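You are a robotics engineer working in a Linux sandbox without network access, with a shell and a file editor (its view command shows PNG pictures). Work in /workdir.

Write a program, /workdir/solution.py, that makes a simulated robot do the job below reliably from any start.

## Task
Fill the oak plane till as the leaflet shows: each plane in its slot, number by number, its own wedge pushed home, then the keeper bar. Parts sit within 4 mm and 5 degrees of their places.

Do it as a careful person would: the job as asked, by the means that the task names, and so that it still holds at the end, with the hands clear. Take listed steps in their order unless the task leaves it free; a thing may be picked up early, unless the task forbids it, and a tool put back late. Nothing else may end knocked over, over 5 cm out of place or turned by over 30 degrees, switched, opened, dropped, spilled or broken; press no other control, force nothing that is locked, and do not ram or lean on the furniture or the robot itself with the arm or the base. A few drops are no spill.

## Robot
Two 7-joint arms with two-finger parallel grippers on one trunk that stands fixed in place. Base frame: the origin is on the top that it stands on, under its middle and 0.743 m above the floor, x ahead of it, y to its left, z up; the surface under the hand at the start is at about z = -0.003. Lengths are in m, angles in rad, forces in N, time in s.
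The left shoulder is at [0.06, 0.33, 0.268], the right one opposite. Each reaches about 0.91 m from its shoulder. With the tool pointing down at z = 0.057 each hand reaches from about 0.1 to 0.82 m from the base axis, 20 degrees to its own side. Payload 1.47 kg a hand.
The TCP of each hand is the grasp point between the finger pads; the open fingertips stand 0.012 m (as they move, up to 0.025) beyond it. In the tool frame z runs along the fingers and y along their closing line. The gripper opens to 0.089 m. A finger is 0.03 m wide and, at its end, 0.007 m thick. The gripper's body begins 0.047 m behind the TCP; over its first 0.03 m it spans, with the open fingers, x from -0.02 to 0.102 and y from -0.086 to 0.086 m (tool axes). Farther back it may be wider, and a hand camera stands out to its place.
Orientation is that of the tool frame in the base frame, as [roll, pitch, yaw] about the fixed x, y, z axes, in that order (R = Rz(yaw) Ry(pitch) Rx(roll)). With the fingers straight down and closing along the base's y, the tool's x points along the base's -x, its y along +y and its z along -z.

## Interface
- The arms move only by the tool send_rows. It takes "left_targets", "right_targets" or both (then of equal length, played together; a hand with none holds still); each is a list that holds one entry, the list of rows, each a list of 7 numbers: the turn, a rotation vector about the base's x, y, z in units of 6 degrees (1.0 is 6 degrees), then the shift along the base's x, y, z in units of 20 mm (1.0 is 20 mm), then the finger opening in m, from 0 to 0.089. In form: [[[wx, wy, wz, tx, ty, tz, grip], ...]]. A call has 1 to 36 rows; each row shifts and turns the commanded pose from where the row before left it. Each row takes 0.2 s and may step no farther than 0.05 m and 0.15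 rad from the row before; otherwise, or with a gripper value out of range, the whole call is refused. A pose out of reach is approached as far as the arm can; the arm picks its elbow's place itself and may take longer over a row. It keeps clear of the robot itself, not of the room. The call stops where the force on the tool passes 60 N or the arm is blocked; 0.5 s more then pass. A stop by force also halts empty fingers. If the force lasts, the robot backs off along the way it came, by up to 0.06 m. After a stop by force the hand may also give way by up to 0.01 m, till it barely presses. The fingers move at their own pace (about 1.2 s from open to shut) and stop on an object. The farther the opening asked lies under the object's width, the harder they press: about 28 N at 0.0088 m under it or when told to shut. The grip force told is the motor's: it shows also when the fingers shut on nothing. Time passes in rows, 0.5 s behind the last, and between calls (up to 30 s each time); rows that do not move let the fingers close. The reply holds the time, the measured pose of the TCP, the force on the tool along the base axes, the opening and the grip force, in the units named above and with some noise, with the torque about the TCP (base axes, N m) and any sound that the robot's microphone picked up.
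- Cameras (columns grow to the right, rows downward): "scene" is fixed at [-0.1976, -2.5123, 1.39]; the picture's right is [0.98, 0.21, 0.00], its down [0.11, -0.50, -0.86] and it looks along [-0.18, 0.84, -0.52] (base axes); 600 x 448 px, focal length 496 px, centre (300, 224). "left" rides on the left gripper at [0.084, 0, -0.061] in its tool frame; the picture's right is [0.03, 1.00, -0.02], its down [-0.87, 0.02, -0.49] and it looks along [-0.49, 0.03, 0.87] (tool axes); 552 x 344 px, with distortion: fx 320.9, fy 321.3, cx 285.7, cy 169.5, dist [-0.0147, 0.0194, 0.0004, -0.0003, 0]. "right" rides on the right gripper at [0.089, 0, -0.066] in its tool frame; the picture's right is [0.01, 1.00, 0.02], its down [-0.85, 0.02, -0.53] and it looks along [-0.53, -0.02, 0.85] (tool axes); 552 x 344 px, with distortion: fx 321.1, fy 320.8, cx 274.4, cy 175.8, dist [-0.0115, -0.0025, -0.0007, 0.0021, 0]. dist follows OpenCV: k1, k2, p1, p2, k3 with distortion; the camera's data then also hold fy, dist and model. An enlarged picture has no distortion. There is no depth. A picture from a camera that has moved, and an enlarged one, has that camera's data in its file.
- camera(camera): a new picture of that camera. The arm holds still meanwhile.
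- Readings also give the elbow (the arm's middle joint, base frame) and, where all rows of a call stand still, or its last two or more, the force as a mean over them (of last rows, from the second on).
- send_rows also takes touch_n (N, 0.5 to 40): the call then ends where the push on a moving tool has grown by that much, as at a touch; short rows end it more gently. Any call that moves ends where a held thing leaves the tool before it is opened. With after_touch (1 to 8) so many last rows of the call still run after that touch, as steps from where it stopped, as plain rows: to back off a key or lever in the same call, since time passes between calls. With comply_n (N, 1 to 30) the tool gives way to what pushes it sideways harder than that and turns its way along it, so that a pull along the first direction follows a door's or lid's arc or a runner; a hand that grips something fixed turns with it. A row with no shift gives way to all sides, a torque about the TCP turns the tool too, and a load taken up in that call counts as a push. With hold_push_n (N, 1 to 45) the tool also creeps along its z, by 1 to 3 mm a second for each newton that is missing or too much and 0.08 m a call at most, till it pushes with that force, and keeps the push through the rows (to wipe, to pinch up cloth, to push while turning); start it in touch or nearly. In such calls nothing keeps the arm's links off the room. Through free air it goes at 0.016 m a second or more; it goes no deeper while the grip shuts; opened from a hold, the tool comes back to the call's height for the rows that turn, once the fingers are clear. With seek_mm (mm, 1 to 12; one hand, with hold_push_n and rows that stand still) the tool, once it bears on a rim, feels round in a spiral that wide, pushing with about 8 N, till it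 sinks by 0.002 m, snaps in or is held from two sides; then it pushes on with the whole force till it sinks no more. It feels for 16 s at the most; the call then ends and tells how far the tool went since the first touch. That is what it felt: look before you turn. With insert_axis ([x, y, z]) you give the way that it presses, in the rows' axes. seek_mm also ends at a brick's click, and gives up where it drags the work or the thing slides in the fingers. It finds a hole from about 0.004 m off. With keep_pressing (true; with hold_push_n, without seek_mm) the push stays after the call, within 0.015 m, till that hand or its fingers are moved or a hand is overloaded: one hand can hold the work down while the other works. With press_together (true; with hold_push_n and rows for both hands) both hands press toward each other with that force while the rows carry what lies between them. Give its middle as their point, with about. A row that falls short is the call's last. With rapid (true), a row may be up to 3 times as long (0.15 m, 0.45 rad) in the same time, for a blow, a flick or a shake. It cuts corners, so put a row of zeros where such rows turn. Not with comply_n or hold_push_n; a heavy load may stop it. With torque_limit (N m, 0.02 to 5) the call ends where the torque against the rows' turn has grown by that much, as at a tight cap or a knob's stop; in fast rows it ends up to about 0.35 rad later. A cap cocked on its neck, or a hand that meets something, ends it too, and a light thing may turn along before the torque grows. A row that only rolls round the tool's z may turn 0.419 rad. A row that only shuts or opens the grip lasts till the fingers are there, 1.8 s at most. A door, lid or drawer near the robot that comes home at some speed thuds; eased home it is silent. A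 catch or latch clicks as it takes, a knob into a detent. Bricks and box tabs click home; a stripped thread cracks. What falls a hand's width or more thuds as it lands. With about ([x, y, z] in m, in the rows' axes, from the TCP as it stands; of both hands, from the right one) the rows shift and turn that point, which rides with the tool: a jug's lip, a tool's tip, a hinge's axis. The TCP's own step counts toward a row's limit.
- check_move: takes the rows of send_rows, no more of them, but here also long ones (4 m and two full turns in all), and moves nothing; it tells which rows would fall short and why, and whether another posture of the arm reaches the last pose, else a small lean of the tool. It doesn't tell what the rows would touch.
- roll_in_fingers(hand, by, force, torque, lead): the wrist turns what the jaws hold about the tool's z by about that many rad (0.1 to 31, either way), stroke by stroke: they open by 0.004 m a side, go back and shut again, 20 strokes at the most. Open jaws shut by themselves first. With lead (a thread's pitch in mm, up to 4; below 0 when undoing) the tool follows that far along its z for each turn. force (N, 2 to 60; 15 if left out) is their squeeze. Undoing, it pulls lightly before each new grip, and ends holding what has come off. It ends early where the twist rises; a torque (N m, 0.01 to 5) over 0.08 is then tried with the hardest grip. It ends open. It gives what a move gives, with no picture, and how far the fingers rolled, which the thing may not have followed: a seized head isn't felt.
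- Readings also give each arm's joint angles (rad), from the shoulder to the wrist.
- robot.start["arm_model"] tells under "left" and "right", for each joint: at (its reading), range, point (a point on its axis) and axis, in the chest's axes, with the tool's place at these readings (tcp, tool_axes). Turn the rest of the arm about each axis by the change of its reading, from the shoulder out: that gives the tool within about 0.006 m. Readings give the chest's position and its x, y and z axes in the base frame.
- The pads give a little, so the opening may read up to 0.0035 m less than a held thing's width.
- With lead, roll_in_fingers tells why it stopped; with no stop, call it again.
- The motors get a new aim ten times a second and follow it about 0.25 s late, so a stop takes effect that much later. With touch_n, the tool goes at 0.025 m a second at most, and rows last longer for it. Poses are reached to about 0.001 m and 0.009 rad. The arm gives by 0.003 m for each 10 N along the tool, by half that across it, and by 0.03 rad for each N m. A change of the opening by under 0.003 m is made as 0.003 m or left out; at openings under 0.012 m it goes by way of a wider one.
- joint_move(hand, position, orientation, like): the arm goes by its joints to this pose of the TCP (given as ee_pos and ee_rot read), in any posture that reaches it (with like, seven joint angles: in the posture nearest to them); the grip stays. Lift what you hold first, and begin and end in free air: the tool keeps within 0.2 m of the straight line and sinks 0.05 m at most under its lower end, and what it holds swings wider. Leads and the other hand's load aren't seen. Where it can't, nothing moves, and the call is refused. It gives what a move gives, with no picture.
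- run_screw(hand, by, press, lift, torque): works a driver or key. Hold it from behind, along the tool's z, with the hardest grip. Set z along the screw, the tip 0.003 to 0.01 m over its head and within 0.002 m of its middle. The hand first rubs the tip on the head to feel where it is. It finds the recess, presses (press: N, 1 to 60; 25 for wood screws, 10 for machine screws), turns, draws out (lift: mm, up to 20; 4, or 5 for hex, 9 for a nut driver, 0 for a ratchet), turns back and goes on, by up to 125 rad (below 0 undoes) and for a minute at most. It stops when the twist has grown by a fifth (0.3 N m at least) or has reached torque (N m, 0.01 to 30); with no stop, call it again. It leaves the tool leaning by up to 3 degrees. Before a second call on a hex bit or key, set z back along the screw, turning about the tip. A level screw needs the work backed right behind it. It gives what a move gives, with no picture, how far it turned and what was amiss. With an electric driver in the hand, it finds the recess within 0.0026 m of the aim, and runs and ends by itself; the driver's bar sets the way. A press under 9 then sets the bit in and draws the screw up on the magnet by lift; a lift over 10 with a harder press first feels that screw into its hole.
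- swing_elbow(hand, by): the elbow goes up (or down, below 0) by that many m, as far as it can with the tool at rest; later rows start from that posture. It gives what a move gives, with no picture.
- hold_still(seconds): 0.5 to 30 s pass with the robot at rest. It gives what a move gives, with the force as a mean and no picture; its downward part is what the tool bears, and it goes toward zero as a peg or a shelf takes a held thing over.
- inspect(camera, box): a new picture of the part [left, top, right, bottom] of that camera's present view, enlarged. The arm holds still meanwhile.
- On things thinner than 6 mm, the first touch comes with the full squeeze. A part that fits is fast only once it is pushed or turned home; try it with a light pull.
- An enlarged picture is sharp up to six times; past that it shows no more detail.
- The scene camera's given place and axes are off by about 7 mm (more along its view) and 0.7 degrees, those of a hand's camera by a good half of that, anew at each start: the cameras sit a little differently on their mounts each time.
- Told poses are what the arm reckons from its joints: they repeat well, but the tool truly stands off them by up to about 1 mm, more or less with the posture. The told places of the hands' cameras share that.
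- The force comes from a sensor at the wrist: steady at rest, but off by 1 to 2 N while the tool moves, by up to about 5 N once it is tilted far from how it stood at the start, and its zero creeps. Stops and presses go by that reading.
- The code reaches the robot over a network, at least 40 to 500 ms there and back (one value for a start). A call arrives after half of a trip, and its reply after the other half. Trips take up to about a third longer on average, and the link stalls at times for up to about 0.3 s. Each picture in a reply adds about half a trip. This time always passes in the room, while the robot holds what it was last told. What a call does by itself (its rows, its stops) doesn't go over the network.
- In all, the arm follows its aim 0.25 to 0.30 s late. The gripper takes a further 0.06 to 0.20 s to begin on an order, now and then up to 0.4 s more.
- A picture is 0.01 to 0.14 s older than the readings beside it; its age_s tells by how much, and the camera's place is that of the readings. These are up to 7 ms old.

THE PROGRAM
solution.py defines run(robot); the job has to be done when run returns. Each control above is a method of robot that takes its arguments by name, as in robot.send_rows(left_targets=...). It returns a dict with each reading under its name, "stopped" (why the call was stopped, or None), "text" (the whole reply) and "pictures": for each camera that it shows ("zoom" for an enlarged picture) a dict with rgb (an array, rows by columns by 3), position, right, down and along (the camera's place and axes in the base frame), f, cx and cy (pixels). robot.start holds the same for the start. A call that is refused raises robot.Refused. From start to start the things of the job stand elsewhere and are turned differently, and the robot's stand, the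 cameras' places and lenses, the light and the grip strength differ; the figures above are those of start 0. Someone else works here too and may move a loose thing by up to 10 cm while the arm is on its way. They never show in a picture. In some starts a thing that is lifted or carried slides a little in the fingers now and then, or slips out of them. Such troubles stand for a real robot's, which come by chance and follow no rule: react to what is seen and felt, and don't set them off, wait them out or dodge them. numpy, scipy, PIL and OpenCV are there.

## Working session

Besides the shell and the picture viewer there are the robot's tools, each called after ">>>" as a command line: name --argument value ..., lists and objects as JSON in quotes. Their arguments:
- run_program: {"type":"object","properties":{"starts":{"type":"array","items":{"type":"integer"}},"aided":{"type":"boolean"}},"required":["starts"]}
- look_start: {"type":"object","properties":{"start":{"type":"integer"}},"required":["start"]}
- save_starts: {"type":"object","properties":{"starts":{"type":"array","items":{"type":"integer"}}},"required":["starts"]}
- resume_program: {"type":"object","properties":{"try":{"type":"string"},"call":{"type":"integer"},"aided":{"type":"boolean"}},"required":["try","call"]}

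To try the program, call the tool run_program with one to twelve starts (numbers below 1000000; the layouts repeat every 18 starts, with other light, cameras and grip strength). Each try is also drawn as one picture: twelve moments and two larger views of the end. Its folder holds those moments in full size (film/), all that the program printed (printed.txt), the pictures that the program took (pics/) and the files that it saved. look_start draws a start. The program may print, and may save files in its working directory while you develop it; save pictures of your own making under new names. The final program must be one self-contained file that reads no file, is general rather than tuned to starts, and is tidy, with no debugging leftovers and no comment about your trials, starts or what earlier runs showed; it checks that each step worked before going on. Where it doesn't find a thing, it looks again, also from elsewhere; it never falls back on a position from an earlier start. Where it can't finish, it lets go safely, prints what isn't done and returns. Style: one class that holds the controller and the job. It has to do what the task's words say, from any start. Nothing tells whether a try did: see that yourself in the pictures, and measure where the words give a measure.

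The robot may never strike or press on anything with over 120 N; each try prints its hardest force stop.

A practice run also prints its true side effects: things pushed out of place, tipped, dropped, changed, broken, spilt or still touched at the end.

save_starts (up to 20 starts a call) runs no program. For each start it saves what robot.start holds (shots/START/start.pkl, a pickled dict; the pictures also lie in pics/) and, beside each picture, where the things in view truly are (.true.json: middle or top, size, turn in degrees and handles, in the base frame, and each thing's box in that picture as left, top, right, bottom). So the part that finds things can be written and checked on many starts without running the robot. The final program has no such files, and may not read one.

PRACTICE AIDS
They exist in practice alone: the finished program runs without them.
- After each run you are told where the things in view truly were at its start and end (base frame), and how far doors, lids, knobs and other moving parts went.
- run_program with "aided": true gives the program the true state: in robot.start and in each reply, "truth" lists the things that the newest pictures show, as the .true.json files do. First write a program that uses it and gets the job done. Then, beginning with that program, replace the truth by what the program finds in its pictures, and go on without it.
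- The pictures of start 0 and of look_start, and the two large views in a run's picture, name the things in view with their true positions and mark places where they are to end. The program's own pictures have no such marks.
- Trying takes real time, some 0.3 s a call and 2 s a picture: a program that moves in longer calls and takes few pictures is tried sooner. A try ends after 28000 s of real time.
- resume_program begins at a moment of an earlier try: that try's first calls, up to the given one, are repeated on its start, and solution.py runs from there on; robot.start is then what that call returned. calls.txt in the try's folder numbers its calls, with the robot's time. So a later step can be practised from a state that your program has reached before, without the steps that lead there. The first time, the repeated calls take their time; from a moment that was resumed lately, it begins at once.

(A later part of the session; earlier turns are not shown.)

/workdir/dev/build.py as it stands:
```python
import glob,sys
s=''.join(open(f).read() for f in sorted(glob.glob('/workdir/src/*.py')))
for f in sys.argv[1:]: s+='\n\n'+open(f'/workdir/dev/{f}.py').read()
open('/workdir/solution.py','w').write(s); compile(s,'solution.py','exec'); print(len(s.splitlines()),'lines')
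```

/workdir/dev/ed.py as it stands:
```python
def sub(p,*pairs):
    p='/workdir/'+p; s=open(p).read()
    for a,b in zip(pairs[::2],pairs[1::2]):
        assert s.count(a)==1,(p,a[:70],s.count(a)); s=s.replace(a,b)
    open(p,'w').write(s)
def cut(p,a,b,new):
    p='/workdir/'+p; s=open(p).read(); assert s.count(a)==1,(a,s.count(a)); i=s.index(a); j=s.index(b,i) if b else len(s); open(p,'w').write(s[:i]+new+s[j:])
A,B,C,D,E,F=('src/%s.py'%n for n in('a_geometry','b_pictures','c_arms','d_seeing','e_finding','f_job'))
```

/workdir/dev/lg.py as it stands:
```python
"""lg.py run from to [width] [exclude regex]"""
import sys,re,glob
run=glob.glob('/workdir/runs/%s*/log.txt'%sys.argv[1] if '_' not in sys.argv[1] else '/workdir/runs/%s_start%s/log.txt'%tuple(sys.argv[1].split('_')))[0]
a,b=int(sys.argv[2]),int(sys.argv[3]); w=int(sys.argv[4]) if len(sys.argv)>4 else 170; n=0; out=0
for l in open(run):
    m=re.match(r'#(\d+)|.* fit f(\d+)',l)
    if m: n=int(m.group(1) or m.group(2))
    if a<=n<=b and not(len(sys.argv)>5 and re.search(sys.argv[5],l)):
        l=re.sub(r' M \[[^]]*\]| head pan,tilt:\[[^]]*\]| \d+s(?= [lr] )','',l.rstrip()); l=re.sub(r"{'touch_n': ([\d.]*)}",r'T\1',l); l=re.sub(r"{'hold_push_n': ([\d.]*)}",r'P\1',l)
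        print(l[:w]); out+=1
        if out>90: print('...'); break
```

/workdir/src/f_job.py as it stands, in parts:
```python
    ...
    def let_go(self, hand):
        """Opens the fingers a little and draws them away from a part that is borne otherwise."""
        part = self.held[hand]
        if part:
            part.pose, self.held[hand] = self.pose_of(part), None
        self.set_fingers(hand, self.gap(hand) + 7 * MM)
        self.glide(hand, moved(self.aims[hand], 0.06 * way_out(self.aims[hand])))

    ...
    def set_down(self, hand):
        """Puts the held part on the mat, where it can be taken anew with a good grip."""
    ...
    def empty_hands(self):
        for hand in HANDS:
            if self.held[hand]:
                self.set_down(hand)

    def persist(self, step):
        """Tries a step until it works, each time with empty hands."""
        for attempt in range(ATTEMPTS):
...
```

>>> run_program --starts '[0,1,2,3]' --aided true

```text
start 0: the program ran to its end; ended at 550 s after 310 calls; force stops 0; side effects: none; picture: runs/016_start0/film.png
truly, at the start (base frame, m): black plane middle [0.351, 0.301, 0.03], turned 174.0 degrees; black wedge middle [0.312, -0.105, 0.016], turned -171.0 degrees; orange plane middle [0.35, 0.249, 0.03], turned -179.0 degrees; orange wedge middle [0.332, -0.239, 0.016], turned -171.0 degrees; cream plane middle [0.28, 0.379, 0.03], turned -8.0 degrees; cream wedge middle [0.522, -0.169, 0.008], turned 102.0 degrees; red plane middle [0.25, 0.546, 0.03], turned 176.0 degrees; red wedge middle [0.325, -0.194, 0.016], turned -171.0 degrees; brown plane middle [0.277, 0.437, 0.03], turned -4.0 degrees; brown wedge middle [0.319, -0.15, 0.016], turned -171.0 degrees; keeper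 bar middle [0.292, -0.364, 0.003], turned 21.0 degrees; oak plane till middle [0.351, 0.079, 0.051], turned -88.0 degrees; leaflet middle [0.61, 0.17, 0.129], turned -78.0 degrees; wedge rest middle [0.323, -0.194, 0.004], turned -81.0 degrees
truly, at the end (base frame, m): black plane middle [0.352, 0.185, 0.05], turned -178.0 degrees; black wedge middle [0.341, 0.185, 0.088], turned -179.0 degrees; orange plane middle [0.353, 0.141, 0.05], turned -178.0 degrees; orange wedge middle [0.342, 0.14, 0.088], turned -178.0 degrees; cream plane middle [0.355, 0.093, 0.05], turned -178.0 degrees; cream wedge middle [0.343, 0.093, 0.088], turned -179.0 degrees; red plane middle [0.356, 0.041, 0.05], turned -178.0 degrees; red wedge middle [0.345, 0.04, 0.088], turned -178.0 degrees; brown plane middle [0.358, -0.017, 0.05], turned -178.0 degrees; brown wedge middle [0.346, -0.017, 0.088], turned -178.0 degrees; keeper bar middle [0.42, 0.081, 0.091], turned 92.0 degrees
#310 The till is filled.
calls 310 clock 550

start 1: the program ran to its end; ended at 611 s after 356 calls; force stops 0; side effects: none; picture: runs/016_start1/film.png
truly, at the start (base frame, m): black plane middle [0.257, 0.421, 0.025], turned 174.0 degrees; black wedge middle [0.341, -0.109, 0.012], turned 172.0 degrees; orange plane middle [0.289, 0.268, 0.025], turned 176.0 degrees; orange wedge middle [0.323, -0.234, 0.012], turned 172.0 degrees; cream plane middle [0.252, 0.485, 0.025], turned 5.0 degrees; cream wedge middle [0.329, -0.192, 0.012], turned 172.0 degrees; red plane middle [0.348, 0.579, 0.025], turned -5.0 degrees; red wedge middle [0.317, -0.275, 0.012], turned 172.0 degrees; brown plane middle [0.284, 0.344, 0.025], turned -171.0 degrees; brown wedge middle [0.335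, -0.151, 0.012], turned 172.0 degrees; keeper bar middle [0.282, -0.402, -0.001], turned 136.0 degrees; leaflet middle [0.588, 0.021, 0.125], turned -100.0 degrees; oak plane till middle [0.34, 0.072, 0.046], turned -94.0 degrees; wedge rest middle [0.327, -0.192, 0.0], turned -98.0 degrees
truly, at the end (base frame, m): black plane middle [0.351, 0.176, 0.045], turned 176.0 degrees; black wedge middle [0.34, 0.177, 0.081], turned 177.0 degrees; orange plane middle [0.348, 0.134, 0.045], turned 176.0 degrees; orange wedge middle [0.337, 0.134, 0.081], turned 177.0 degrees; cream plane middle [0.345, 0.087, 0.045], turned 177.0 degrees; cream wedge middle [0.334, 0.088, 0.081], turned 176.0 degrees; red plane middle [0.342, 0.036, 0.045], turned 176.0 degrees; red wedge middle [0.331, 0.036, 0.081], turned 176.0 degrees; brown plane middle [0.338, -0.021, 0.045], turned 176.0 degrees; keeper bar middle [0.409, 0.068, 0.085], turned -93.0 degrees
truly, parts that move: flat brown box inner wall turns from 90 (shut) to 0 (open) degrees: -0 at the start, -0 to -0 on the way, -0 at the end
#89 Trouble: the cream plane slipped out of the left hand.
#356 The till is filled.
calls 356 clock 611

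start 2: the program ran to its end; ended at 675 s after 350 calls; force stops 0; side effects: none; picture: runs/016_start2/film.png
truly, at the start (base frame, m): black plane middle [0.209, 0.568, 0.031], turned 27.0 degrees; black wedge middle [0.464, -0.181, 0.01], turned 83.0 degrees; orange plane middle [0.314, 0.324, 0.031], turned 14.0 degrees; orange wedge middle [0.303, -0.107, 0.018], turned 179.0 degrees; cream plane middle [0.324, 0.458, 0.031], turned -178.0 degrees; cream wedge middle [0.3, -0.282, 0.018], turned 179.0 degrees; red plane middle [0.276, 0.243, 0.031], turned 15.0 degrees; red wedge middle [0.301, -0.195, 0.018], turned 179.0 degrees; brown plane middle [0.323, 0.397, 0.031], turned 178.0 degrees; brown wedge middle [0.302, -0.151, 0.018], turned 179.0 degrees; keeper bar middle [0.26, -0.468, 0.005], turned 170.0 degrees; leaflet middle [0.564, 0.154, 0.132], turned -76.0 degrees; oak plane till middle [0.321, 0.072, 0.051], turned -84.0 degrees
truly, at the end (base frame, m): black plane middle [0.314, 0.172, 0.05], turned -174.0 degrees; black wedge middle [0.303, 0.171, 0.085], turned -174.0 degrees; orange plane middle [0.319, 0.131, 0.05], turned -174.0 degrees; orange wedge middle [0.308, 0.13, 0.085], turned -174.0 degrees; cream plane middle [0.324, 0.086, 0.05], turned -174.0 degrees; cream wedge middle [0.313, 0.085, 0.085], turned -174.0 degrees; red plane middle [0.329, 0.036, 0.05], turned -173.0 degrees; red wedge middle [0.318, 0.035, 0.085], turned -173.0 degrees; brown plane middle [0.335, -0.019, 0.05], turned -174.0 degrees; brown wedge middle [0.324, -0.02, 0.085], turned -174.0 degrees; keeper bar middle [0.388, 0.079, 0.089], turned -84.0 degrees
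truly, parts that move: flat brown box inner wall turns from 90 (shut) to 0 (open) degrees: -0 at the start, -0 to -0 on the way, -0 at the end; flat brown box wall top turns from 90 (shut) to 0 (open) degrees: -0 at the start, -0 to -0 on the way, -0 at the end; flat brown box front wall turns from 90 (shut) to 0 (open) degrees: -0 at the start, -0 to -0 on the way, -0 at the end
#114 Trouble: the fingers didn't get round the red plane.
#226 Trouble: the cream wedge isn't where it was.
#350 The till is filled.
calls 350 clock 675

start 3: the program ran to its end; ended at 656 s after 349 calls; force stops 0; side effects: none; picture: runs/016_start3/film.png
truly, at the start (base frame, m): black plane middle [0.44, 0.542, 0.036], turned -49.0 degrees; black wedge middle [0.326, -0.277, 0.019], turned 178.0 degrees; orange plane middle [0.341, 0.227, 0.036], turned -179.0 degrees; orange wedge middle [0.332, -0.145, 0.019], turned 178.0 degrees; cream plane middle [0.322, 0.285, 0.036], turned 177.0 degrees; cream wedge middle [0.447, -0.264, 0.012], turned 108.0 degrees; red plane middle [0.292, 0.437, 0.036], turned 4.0 degrees; red wedge middle [0.328, -0.233, 0.019], turned 178.0 degrees; brown plane middle [0.418, 0.341, 0.036], turned 175.0 degrees; brown wedge middle [0.33, -0.189, 0.019], turned 178.0 degrees; keeper bar middle [0.386, -0.445, 0.007], turned -16.0 degrees; leaflet middle [0.583, 0.051, 0.132], turned -91.0 degrees; oak plane till middle [0.334, 0.042, 0.06], turned -92.0 degrees
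truly, at the end (base frame, m): black plane middle [0.344, 0.158, 0.058], turned 178.0 degrees; black wedge middle [0.331, 0.158, 0.099], turned 178.0 degrees; orange plane middle [0.342, 0.11, 0.058], turned 177.0 degrees; orange wedge middle [0.329, 0.111, 0.099], turned 177.0 degrees; cream plane middle [0.339, 0.057, 0.058], turned 177.0 degrees; cream wedge middle [0.327, 0.058, 0.099], turned 177.0 degrees; red plane middle [0.337, 0.0, 0.058], turned 177.0 degrees; red wedge middle [0.325, 0.0, 0.099], turned 178.0 degrees; brown plane middle [0.334, -0.063, 0.058], turned 178.0 degrees; brown wedge middle [0.322, -0.063, 0.099], turned 178.0 degrees; keeper bar middle [0.411, 0.039, 0.104], turned 88.0 degrees
#73 Trouble: the orange plane slipped out of the left hand.
#146 Trouble: the brown plane slipped out of the left hand.
#147 Trouble: the left arm didn't get there: stopped (left hand): the held thing left the tool; the commanded pose is now the measured one.
#162 Trouble: the brown plane slipped out of the left hand.
#349 The till is filled.
calls 349 clock 656
```

View /workdir/runs/016_start3/film.png

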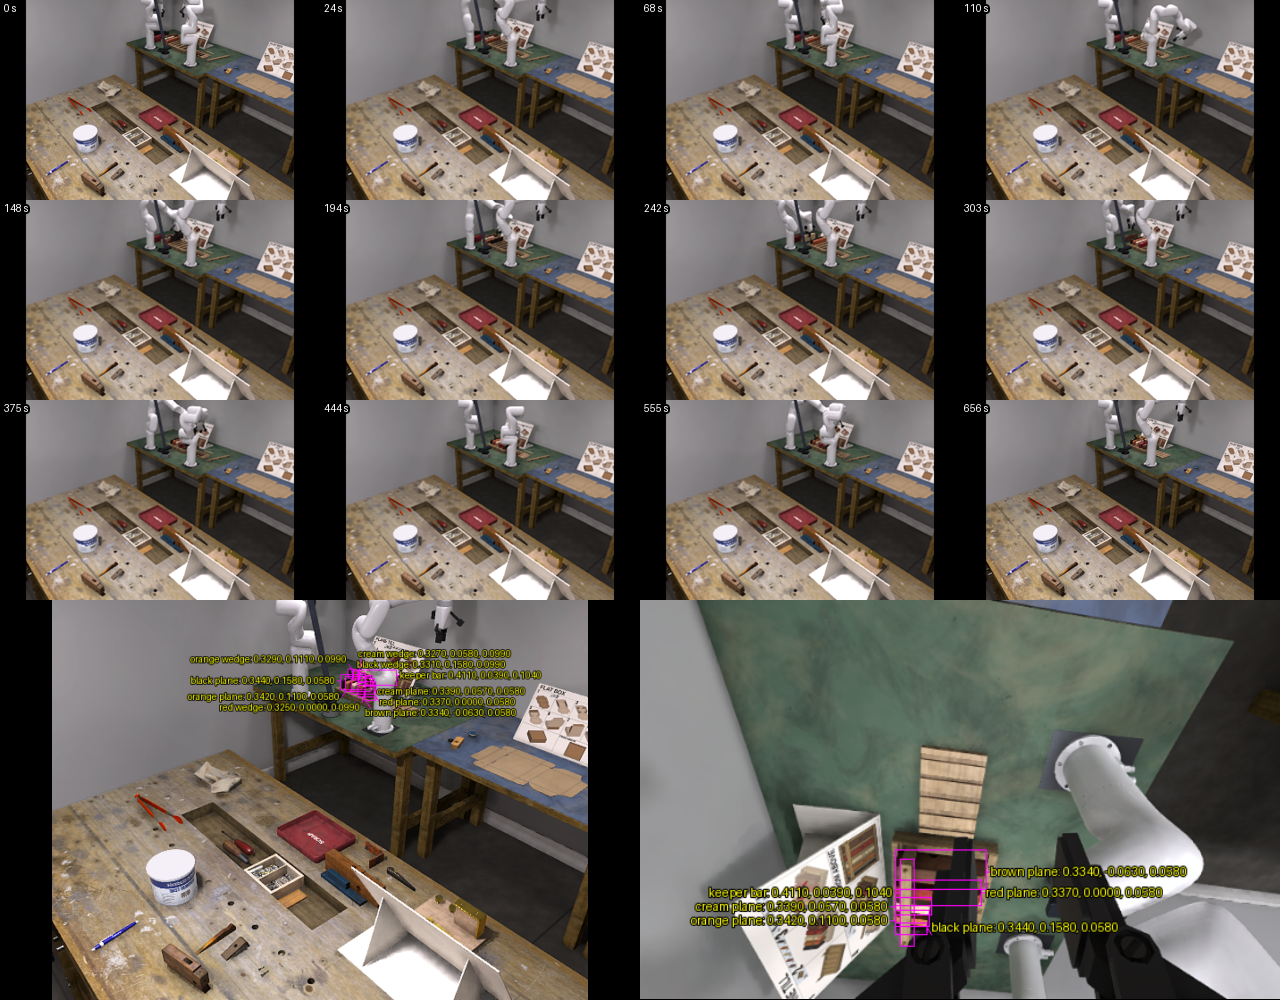

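```bash
cd /workdir && cp -r src /workdir/dev/src_016 && python3 dev/lg.py 016_3 140 185 200 'swing|reg '
```

```text
#140 l set_fingers<pick 1 [333.2 -1.2 161. ] [179.9 0.1 177.6] F [-0.2,-0.4,0.2] g 57.1 0
 fit f0142_brown_plane pick share 0.76 of 44 change [1.5 -0.2 -0. 0. 0. -0. ] ERR [1.7 -1.1 -0.9] -0.4
#143 l close_on<pick 6 [419.4 339.9 109.2] [179.8 -0.1 -5.6] F [0.6,-0.3,0.1] g 57.1 0
#144 l close_on<pick 4 T6 [419.5 339.8 69.5] [179.8 -0.1 -5.6] F [0.4,-0.4,0.3] g 57.1 0
#145 l set_fingers<close_on 1 [419.2 339.8 69.5] [179.9 0. -5.3] F [-0.3,-0.1,0.2] g 42.8 28
#146 l pick<fetch 4 [419.6 339.9 109.9] [179.9 0.1 -5.3] F [0.2,-0.3,0.0] g 20.8 1 STOP row 4 : the held thing left the tool
 TRUE brown plane [0.415,0.329,0.036] 168.0 0 [-0.001,0.072] by [-3. -11. 0.]
!! Trouble: the brown plane slipped out of the left hand.
== brown plane 1 #146
!! Trouble: the left arm didn't get there: stopped (left hand): the held thing left the tool; the commanded pose is now the measured one.
== brown plane 2 #147
#149 l set_fingers<aim_camera 1 [406.7 363.9 209.6] [179.9 2.2 110. ] F [0.2,-0.3,-0.2] g 88.8 0
#152 l go<aim_camera 3 [415.8 239.1 182.4] [-179.9 -38. 89.9] F [-0.1,-1.2,0.5] g 88.8 0
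 find brown plane 0.93 0.91 0.81 0.80 0.75 -> 0.93 (0.69 of 163; 0.55) [414.4 328.5 -1.3 0. 0. -12.3] ERR [-0.5 -0.6 -0.7] -0.3
 grip left (0,0,24,3,0) open 14
#154 l set_fingers<pick 1 [415.7 239. 182.6] [-180. -38. 89.9] F [0.0,-1.4,0.4] g 56.9 0
#156 l pick<fetch 3 [414. 328.8 169.6] [-180. 0.1 -12.4] F [0.3,-0.3,0.1] g 56.9 0
 fit f0157_brown_plane pick share 0.76 of 43 change [1.6 -0.2 -0. 0. 0. -0.1] ERR [1.2 -0.8 -0.8] -0.4
#158 l close_on<pick 6 [416. 327.6 109.4] [-180. 0.1 -12.4] F [0.6,-0.5,0.3] g 56.9 0
#159 l close_on<pick 4 T6 [415.8 327.8 69.2] [-180. 0. -12.4] F [0.4,0.2,0.1] g 56.9 0
#160 l set_fingers<close_on 1 [415.7 327.8 69.5] [-180. -0.1 -12.4] F [0.5,-0.2,0.3] g 42.8 28
#161 l pick<fetch 4 [415.6 328.3 109.7] [179.9 0. -12.4] F [-0.3,0.1,-3.7] g 42.8 27
 TRUE brown plane [0.414,0.329,0.076] 168.0 0 [0.039,0.113] by [-1. 1. 40.]
#162 l go<put_in 5 [414.9 328. 211.1] [179.9 0. -12.5] F [0.0,-0.1,0.1] g 5.3 2 STOP row 5 : the held thing left the tool
 TRUE brown plane [0.415,0.338,0.036] 165.0 0 [-0.001,0.072] by [1. 9. -40.]
!! Trouble: the brown plane slipped out of the left hand.
== brown plane 3 #162
#164 l go<aim_camera 3 [401.5 352.5 209.2] [179.8 1.9 109.9] F [0.2,-0.3,-0.3] g 0.0 23
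#165 l set_fingers<aim_camera 1 [401.6 352.8 208.9] [-179.9 2.1 110. ] F [0.8,-0.1,0.0] g 88.8 0
#168 l go<aim_camera 3 [410.9 227.6 182.6] [-179.9 -38. 90. ] F [-0.4,-1.1,0.3] g 88.8 0
 find brown plane 0.98 0.94 0.86 0.83 0.77 -> 0.98 (0.73 of 164; 0.56) [414.2 338.2 -1.6 0. 0. -14.8] ERR [-0.9 0. -1.1] 0.2
 grip left (0,0,24,3,0) open 14
#170 l set_fingers<pick 1 [410.9 227.3 182.8] [-180. -38. 89.9] F [-0.1,-1.2,0.3] g 56.9 0
#172 l pick<fetch 3 [414. 337.4 169.4] [179.9 0. -14.7] F [0.4,-0.2,0.0] g 56.9 0
 fit f0173_brown_plane pick share 0.76 of 44 change [1.7 -0.2 0.1 0. 0. -0. ] ERR [0.8 -0.2 -1. ] 0.2
#174 l close_on<pick 5 [415.2 337.7 109.1] [179.9 0. -14.7] F [0.4,-0.6,0.2] g 56.9 0
#175 l close_on<pick 4 T6 [415.5 337.6 69.5] [179.9 -0.1 -14.7] F [-0.1,-0.4,0.1] g 56.9 0
#176 l set_fingers<close_on 1 [415.3 337.7 69.5] [179.9 -0.2 -14.7] F [0.9,-0.5,0.1] g 42.8 28
#177 l pick<fetch 4 [415.3 337.7 109.5] [179.9 -0.1 -14.7] F [0.4,-0.4,-3.2] g 42.8 28
 TRUE brown plane [0.414,0.338,0.076] 165.0 0 [0.039,0.113] by [0. 0. 40.]
#178 l go<put_in 5 [415.2 337.7 220.4] [179.9 -0.1 -14.7] F [0.5,-0.3,-3.0] g 42.8 28
 TRUE brown plane [0.414,0.338,0.187] 165.0 0 [0.15,0.224] by [0. 0. 111.]
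#179 l go<put_in 13 [332.7 -63.9 220.2] [-179.9 0. -2.6] F [0.4,-0.4,-3.2] g 42.8 28
 TRUE brown plane [0.332,-0.063,0.187] 177.0 0 [0.15,0.224] by [-82. -401. 0.]
#180 l go<put_in 7 [332.8 -64. 145.8] [179.9 -0.3 -2.1] F [0.1,-0.1,-2.9] g 42.8 28
 TRUE brown plane [0.332,-0.064,0.112] 178.0 0 [0.076,0.149] by [0. -1. -75.]
#182 r go<aim_camera 4 [325. -177.3 245.9] [-180. 14.5 -92.1] F [0.9,-0.1,0.1] g 88.8 0
 fit f0184_oak_till measure_place share 0.74 of 186 change [0.1 -0.4 -0.1 0. 0. -0.1] ERR [0.6 -0.5 -1.8] -0.3
 fit f0184_brown_plane in_hand share 0.78 of 75 change [-0.5 -0.1 0.3 -0.2 -0.1 0.2] ERR [1. -0.2 -1. ] -0.0
#185 l seat<put_in 2 T8 [333.1 -64. 123.6] [-179.8 0. -2.6] F [0.1,-0.6,-2.8] g 42.8 27
 TRUE brown plane [0.332,-0.064,0.09] 177.0 0 [0.053,0.127] by [0. 0. -23.]
```

```bash
cd /workdir/dev && cat > e1.py <<'EOF'
from ed import *
sub(F,'''            if self.held[hand]:
                self.set_down(hand)
''','''            if self.held[hand]:
                self.set_down(hand)
            elif not self.openings[hand]:
                self.let_go(hand)
''')
EOF
python3 e1.py && cd .. && python3 dev/build.py log
```

```text
1798 lines
```

>>> run_program --starts '[4,5,6,7,8,9,10]' --aided true

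```text
start 4: the program ran to its end; ended at 572 s after 302 calls; force stops 0; side effects: none; picture: runs/017_start4/film.png
truly, at the start (base frame, m): black plane middle [0.321, 0.365, 0.026], turned -4.0 degrees; black wedge middle [0.227, -0.14, 0.012], turned 14.0 degrees; orange plane middle [0.409, 0.663, 0.026], turned -144.0 degrees; orange wedge middle [0.197, -0.017, 0.012], turned 14.0 degrees; cream plane middle [0.43, 0.474, 0.026], turned -10.0 degrees; cream wedge middle [0.237, -0.181, 0.012], turned 14.0 degrees; red plane middle [0.36, 0.556, 0.026], turned 173.0 degrees; red wedge middle [0.439, -0.126, 0.005], turned 94.0 degrees; brown plane middle [0.274, 0.449, 0.026], turned 163.0 degrees; brown wedge middle [0.207, -0.058, 0.012], turned 14.0 degrees; keeper bar middle [0.465, -0.332, 0.0], turned -142.0 degrees; oak plane till middle [0.344, 0.184, 0.048], turned -95.0 degrees; leaflet middle [0.596, 0.209, 0.126], turned -89.0 degrees; wedge rest middle [0.215, -0.098, 0.0], turned -76.0 degrees
truly, at the end (base frame, m): black plane middle [0.356, 0.288, 0.047], turned 175.0 degrees; black wedge middle [0.345, 0.289, 0.084], turned 175.0 degrees; orange plane middle [0.354, 0.246, 0.047], turned 175.0 degrees; orange wedge middle [0.342, 0.247, 0.084], turned 175.0 degrees; cream plane middle [0.349, 0.197, 0.047], turned 175.0 degrees; cream wedge middle [0.338, 0.198, 0.084], turned 175.0 degrees; red plane middle [0.345, 0.146, 0.047], turned 175.0 degrees; red wedge middle [0.334, 0.148, 0.084], turned 175.0 degrees; brown plane middle [0.339, 0.089, 0.047], turned 175.0 degrees; brown wedge middle [0.328, 0.09, 0.084], turned 175.0 degrees; keeper bar middle [0.412, 0.178, 0.088], turned -95.0 degrees
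#302 The till is filled.
calls 302 clock 572

start 5: the program ran to its end; ended at 1208 s after 480 calls; force stops 0; side effects: none; picture: runs/017_start5/film.png
truly, at the start (base frame, m): black plane middle [0.275, 0.498, 0.035], turned 169.0 degrees; black wedge middle [0.33, -0.309, 0.019], turned -177.0 degrees; orange plane middle [0.278, 0.201, 0.035], turned 173.0 degrees; orange wedge middle [0.425, -0.261, 0.011], turned 92.0 degrees; cream plane middle [0.303, 0.358, 0.035], turned 178.0 degrees; cream wedge middle [0.467, -0.367, 0.011], turned 164.0 degrees; red plane middle [0.37, 0.417, 0.035], turned -177.0 degrees; red wedge middle [0.328, -0.268, 0.019], turned -177.0 degrees; brown plane middle [0.328, 0.288, 0.035], turned 178.0 degrees; brown wedge middle [0.326, -0.227, 0.019], turned -177.0 degrees; keeper bar middle [0.257, -0.546, 0.006], turned -179.0 degrees; leaflet middle [0.596, 0.011, 0.131], turned -91.0 degrees; oak plane till middle [0.309, 0.007, 0.059], turned -87.0 degrees; wedge rest middle [0.325, -0.268, 0.005], turned -87.0 degrees
truly, at the end (base frame, m): black plane middle [0.308, 0.123, 0.058], turned -177.0 degrees; black wedge middle [0.296, 0.122, 0.099], turned -177.0 degrees; orange plane middle [0.309, 0.075, 0.058], turned -177.0 degrees; orange wedge middle [0.296, 0.075, 0.099], turned -177.0 degrees; cream plane middle [0.312, 0.023, 0.058], turned -177.0 degrees; cream wedge middle [0.3, 0.023, 0.099], turned -180.0 degrees; red plane middle [0.315, -0.036, 0.058], turned -177.0 degrees; red wedge middle [0.345, -0.08, 0.131], turned -142.0 degrees; brown plane middle [0.318, -0.099, 0.058], turned -178.0 degrees; brown wedge middle [0.32, -0.048, 0.124], turned -142.0 degrees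; keeper bar middle [0.257, -0.546, 0.006], turned -179.0 degrees
#225 Trouble: the right arm has no free way.
#244 Trouble: the right arm has no free way.
#255 Trouble: the right arm has no free way.
#266 Trouble: the right arm has no free way.
#277 Trouble: the right arm has no free way.
#288 Trouble: the right arm has no free way.
#299 Trouble: the right arm has no free way.
#340 Trouble: the left arm has no free way.
#343 Trouble: the red wedge slipped out of the left hand.
#369 Trouble: the red wedge is nowhere to be seen.
#391 Trouble: the red wedge is nowhere to be seen.
#413 Trouble: the red wedge is nowhere to be seen.
#435 Trouble: the red wedge is nowhere to be seen.
#457 Trouble: the red wedge is nowhere to be seen.
#479 Trouble: the red wedge is nowhere to be seen.
#480 Not in place: red wedge, brown wedge, oak keeper.
calls 480 clock 1208

start 6: the program ran to its end; ended at 789 s after 409 calls; force stops 0; side effects: none; picture: runs/017_start6/film.png
truly, at the start (base frame, m): black plane middle [0.378, 0.154, 0.028], turned 179.0 degrees; black wedge middle [0.267, -0.382, 0.014], turned -161.0 degrees; orange plane middle [0.383, 0.241, 0.028], turned -162.0 degrees; orange wedge middle [0.23, -0.272, 0.014], turned -161.0 degrees; cream plane middle [0.374, 0.44, 0.028], turned 158.0 degrees; cream wedge middle [0.28, -0.419, 0.014], turned -161.0 degrees; red plane middle [0.329, 0.107, 0.028], turned 1.0 degrees; red wedge middle [0.255, -0.345, 0.014], turned -161.0 degrees; brown plane middle [0.254, 0.321, 0.028], turned -4.0 degrees; brown wedge middle [0.242, -0.309, 0.014], turned -161.0 degrees; keeper bar middle [0.445, -0.481, 0.002], turned 87.0 degrees; leaflet middle [0.579, -0.095, 0.128], turned -83.0 degrees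; oak plane till middle [0.316, -0.083, 0.05], turned -89.0 degrees
truly, at the end (base frame, m): black plane middle [0.319, 0.021, 0.049], turned -179.0 degrees; black wedge middle [0.307, 0.021, 0.086], turned -179.0 degrees; orange plane middle [0.318, -0.022, 0.049], turned -179.0 degrees; orange wedge middle [0.307, -0.022, 0.086], turned -179.0 degrees; cream plane middle [0.32, -0.069, 0.049], turned -179.0 degrees; cream wedge middle [0.309, -0.069, 0.086], turned -179.0 degrees; red plane middle [0.318, -0.121, 0.049], turned -179.0 degrees; red wedge middle [0.307, -0.121, 0.086], turned -179.0 degrees; brown plane middle [0.32, -0.178, 0.049], turned -179.0 degrees; brown wedge middle [0.309, -0.179, 0.086], turned -179.0 degrees; keeper bar middle [0.384, -0.082, 0.089], turned 91.0 degrees
#409 The till is filled.
calls 409 clock 788

start 7: the program ran to its end; ended at 654 s after 326 calls; force stops 0; side effects: none; picture: runs/017_start7/film.png
truly, at the start (base frame, m): black plane middle [0.403, 0.266, 0.023], turned 176.0 degrees; black wedge middle [0.333, -0.236, 0.009], turned -170.0 degrees; orange plane middle [0.454, 0.608, 0.023], turned -175.0 degrees; orange wedge middle [0.477, -0.113, 0.001], turned -125.0 degrees; cream plane middle [0.293, 0.498, 0.023], turned -11.0 degrees; cream wedge middle [0.455, -0.237, 0.001], turned -107.0 degrees; red plane middle [0.404, 0.351, 0.023], turned 3.0 degrees; red wedge middle [0.326, -0.197, 0.009], turned -170.0 degrees; brown plane middle [0.412, 0.421, 0.023], turned -180.0 degrees; brown wedge middle [0.319, -0.157, 0.009], turned -170.0 degrees; keeper bar middle [0.306, -0.373, -0.003], turned 17.0 degrees; leaflet middle [0.63, 0.008, 0.123], turned -91.0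 degrees; oak plane till middle [0.35, 0.086, 0.044], turned -90.0 degrees; wedge rest middle [0.323, -0.197, -0.003], turned -80.0 degrees
truly, at the end (base frame, m): black plane middle [0.358, 0.192, 0.043], turned -180.0 degrees; black wedge middle [0.347, 0.192, 0.08], turned -179.0 degrees; orange plane middle [0.358, 0.15, 0.043], turned -180.0 degrees; orange wedge middle [0.347, 0.15, 0.08], turned 180.0 degrees; cream plane middle [0.357, 0.101, 0.043], turned -180.0 degrees; cream wedge middle [0.346, 0.102, 0.08], turned 180.0 degrees; red plane middle [0.357, 0.05, 0.043], turned -180.0 degrees; red wedge middle [0.346, 0.05, 0.08], turned -180.0 degrees; brown plane middle [0.357, -0.008, 0.043], turned -180.0 degrees; brown wedge middle [0.346, -0.008, 0.08], turned -180.0 degrees; keeper bar middle [0.424, 0.088, 0.084], turned 90.0 degrees
truly, parts that move: flat brown box inner wall turns from 90 (shut) to 0 (open) degrees: -0 at the start, -0 to -0 on the way, -0 at the end; flat brown box wall top turns from 90 (shut) to 0 (open) degrees: -0 at the start, -0 to -0 on the way, -0 at the end
#296 Trouble: the oak keeper slipped out of the right hand.
#326 The till is filled.
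calls 326 clock 654

start 8: the program ran to its end; ended at 718 s after 345 calls; force stops 0; side effects: none; picture: runs/017_start8/film.png
truly, at the start (base frame, m): black plane middle [0.261, 0.422, 0.031], turned 179.0 degrees; black wedge middle [0.276, -0.294, 0.017], turned 178.0 degrees; orange plane middle [0.236, 0.514, 0.031], turned -17.0 degrees; orange wedge middle [0.282, -0.164, 0.017], turned 178.0 degrees; cream plane middle [0.265, 0.276, 0.031], turned -162.0 degrees; cream wedge middle [0.275, -0.337, 0.017], turned 178.0 degrees; red plane middle [0.354, 0.355, 0.031], turned 169.0 degrees; red wedge middle [0.278, -0.251, 0.017], turned 178.0 degrees; brown plane middle [0.365, 0.227, 0.031], turned -175.0 degrees; brown wedge middle [0.495, -0.221, 0.009], turned 74.0 degrees; keeper bar middle [0.257, -0.429, 0.004], turned 162.0 degrees; leaflet middle [0.599, 0.112, 0.13], turned -85.0 degrees; oak plane till middle [0.324, 0.02, 0.053], turned -89.0 degrees; wedge rest middle [0.276, -0.25, 0.004], turned -92.0 degrees
truly, at the end (base frame, m): black plane middle [0.326, 0.128, 0.052], turned -179.0 degrees; black wedge middle [0.315, 0.128, 0.09], turned -180.0 degrees; orange plane middle [0.327, 0.084, 0.052], turned -179.0 degrees; orange wedge middle [0.316, 0.083, 0.09], turned -179.0 degrees; cream plane middle [0.328, 0.034, 0.052], turned -179.0 degrees; cream wedge middle [0.316, 0.035, 0.09], turned -179.0 degrees; red plane middle [0.328, -0.02, 0.052], turned -179.0 degrees; red wedge middle [0.317, -0.02, 0.09], turned -179.0 degrees; brown plane middle [0.33, -0.078, 0.052], turned -179.0 degrees; brown wedge middle [0.319, -0.078, 0.09], turned -179.0 degrees; keeper bar middle [0.395, 0.021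, 0.094], turned -89.0 degrees
#345 The till is filled.
calls 345 clock 718

start 9: the program ran to its end; ended at 577 s after 272 calls; force stops 0; side effects: none; picture: runs/017_start9/film.png
truly, at the start (base frame, m): black plane middle [0.312, 0.333, 0.025], turned -175.0 degrees; orange plane middle [0.179, 0.209, 0.025], turned -172.0 degrees; cream plane middle [0.375, 0.294, 0.025], turned 11.0 degrees; red plane middle [0.51, 0.477, 0.025], turned -2.0 degrees; brown plane middle [0.443, 0.398, 0.025], turned -178.0 degrees; keeper bar middle [0.236, -0.453, -0.001], turned 26.0 degrees; leaflet middle [0.6, 0.098, 0.124], turned -98.0 degrees; oak plane till middle [0.329, 0.022, 0.047], turned -90.0 degrees
truly, at the end (base frame, m): black plane middle [0.35, 0.128, 0.046], turned 177.0 degrees; black wedge middle [0.338, 0.128, 0.084], turned 178.0 degrees; orange plane middle [0.346, 0.084, 0.046], turned 177.0 degrees; orange wedge middle [0.305, -0.164, 0.012], turned 178.0 degrees; cream plane middle [0.343, 0.036, 0.046], turned 177.0 degrees; cream wedge middle [0.298, -0.325, 0.012], turned 178.0 degrees; red plane middle [0.339, -0.017, 0.046], turned 177.0 degrees; red wedge middle [0.302, -0.244, 0.012], turned 178.0 degrees; brown plane middle [0.337, -0.075, 0.046], turned 177.0 degrees; brown wedge middle [0.303, -0.204, 0.012], turned 178.0 degrees; keeper bar middle [0.236, -0.453, -0.001], turned 26.0 degrees
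#187 Trouble: the left arm didn't get there: it fell short.
#194 Trouble: the left arm didn't get there: it fell short.
#201 Trouble: the left arm didn't get there: it fell short.
#208 Trouble: the left arm didn't get there: it fell short.
#215 Trouble: the left arm didn't get there: it fell short.
#226 Trouble: the black wedge doesn't sit in its place.
#249 Trouble: the black wedge is nowhere to be seen.
#271 Trouble: the black wedge is nowhere to be seen.
#272 Not in place: black wedge, orange wedge, cream wedge, red wedge, brown wedge, oak keeper.
calls 272 clock 577

start 10: the program ran to its end; ended at 790 s after 402 calls; force stops 0; side effects: none; picture: runs/017_start10/film.png
truly, at the start (base frame, m): black plane middle [0.322, 0.33, 0.03], turned -180.0 degrees; orange plane middle [0.167, 0.499, 0.03], turned -65.0 degrees; orange wedge middle [0.356, -0.176, 0.018], turned 179.0 degrees; cream plane middle [0.271, 0.193, 0.03], turned -174.0 degrees; cream wedge middle [0.497, -0.208, 0.009], turned -80.0 degrees; red plane middle [0.273, 0.371, 0.03], turned -179.0 degrees; red wedge middle [0.355, -0.255, 0.018], turned 179.0 degrees; brown plane middle [0.392, 0.254, 0.03], turned 176.0 degrees; brown wedge middle [0.356, -0.215, 0.018], turned 179.0 degrees; keeper bar middle [0.519, -0.456, 0.005], turned 34.0 degrees; leaflet middle [0.629, -0.034, 0.131], turned -87.0 degrees; oak plane till middle [0.362, 0.005, 0.05], turned -84.0 degrees; wedge rest middle [0.353, -0.255, 0.006], turned -91.0 degrees
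truly, at the end (base frame, m): black plane middle [0.355, 0.104, 0.049], turned -174.0 degrees; black wedge middle [0.345, 0.103, 0.085], turned -173.0 degrees; orange plane middle [0.359, 0.064, 0.049], turned -174.0 degrees; orange wedge middle [0.349, 0.063, 0.085], turned -174.0 degrees; cream plane middle [0.365, 0.019, 0.049], turned -174.0 degrees; cream wedge middle [0.354, 0.019, 0.085], turned -174.0 degrees; red plane middle [0.37, -0.03, 0.049], turned -174.0 degrees; red wedge middle [0.359, -0.031, 0.085], turned -173.0 degrees; brown plane middle [0.376, -0.084, 0.049], turned -174.0 degrees; brown wedge middle [0.365, -0.085, 0.085], turned -174.0 degrees; keeper bar middle [0.428, 0.013, 0.088], turned 96.0 degrees
#52 Trouble: the fingers didn't get round the black plane.
#65 Trouble: the fingers didn't get round the black plane.
#78 Trouble: the fingers didn't get round the black plane.
#91 Trouble: the fingers didn't get round the black plane.
#104 Trouble: the fingers didn't get round the black plane.
#117 Trouble: the fingers didn't get round the black plane.
#130 Trouble: the fingers didn't get round the black plane.
#402 The till is filled.
calls 402 clock 790
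```

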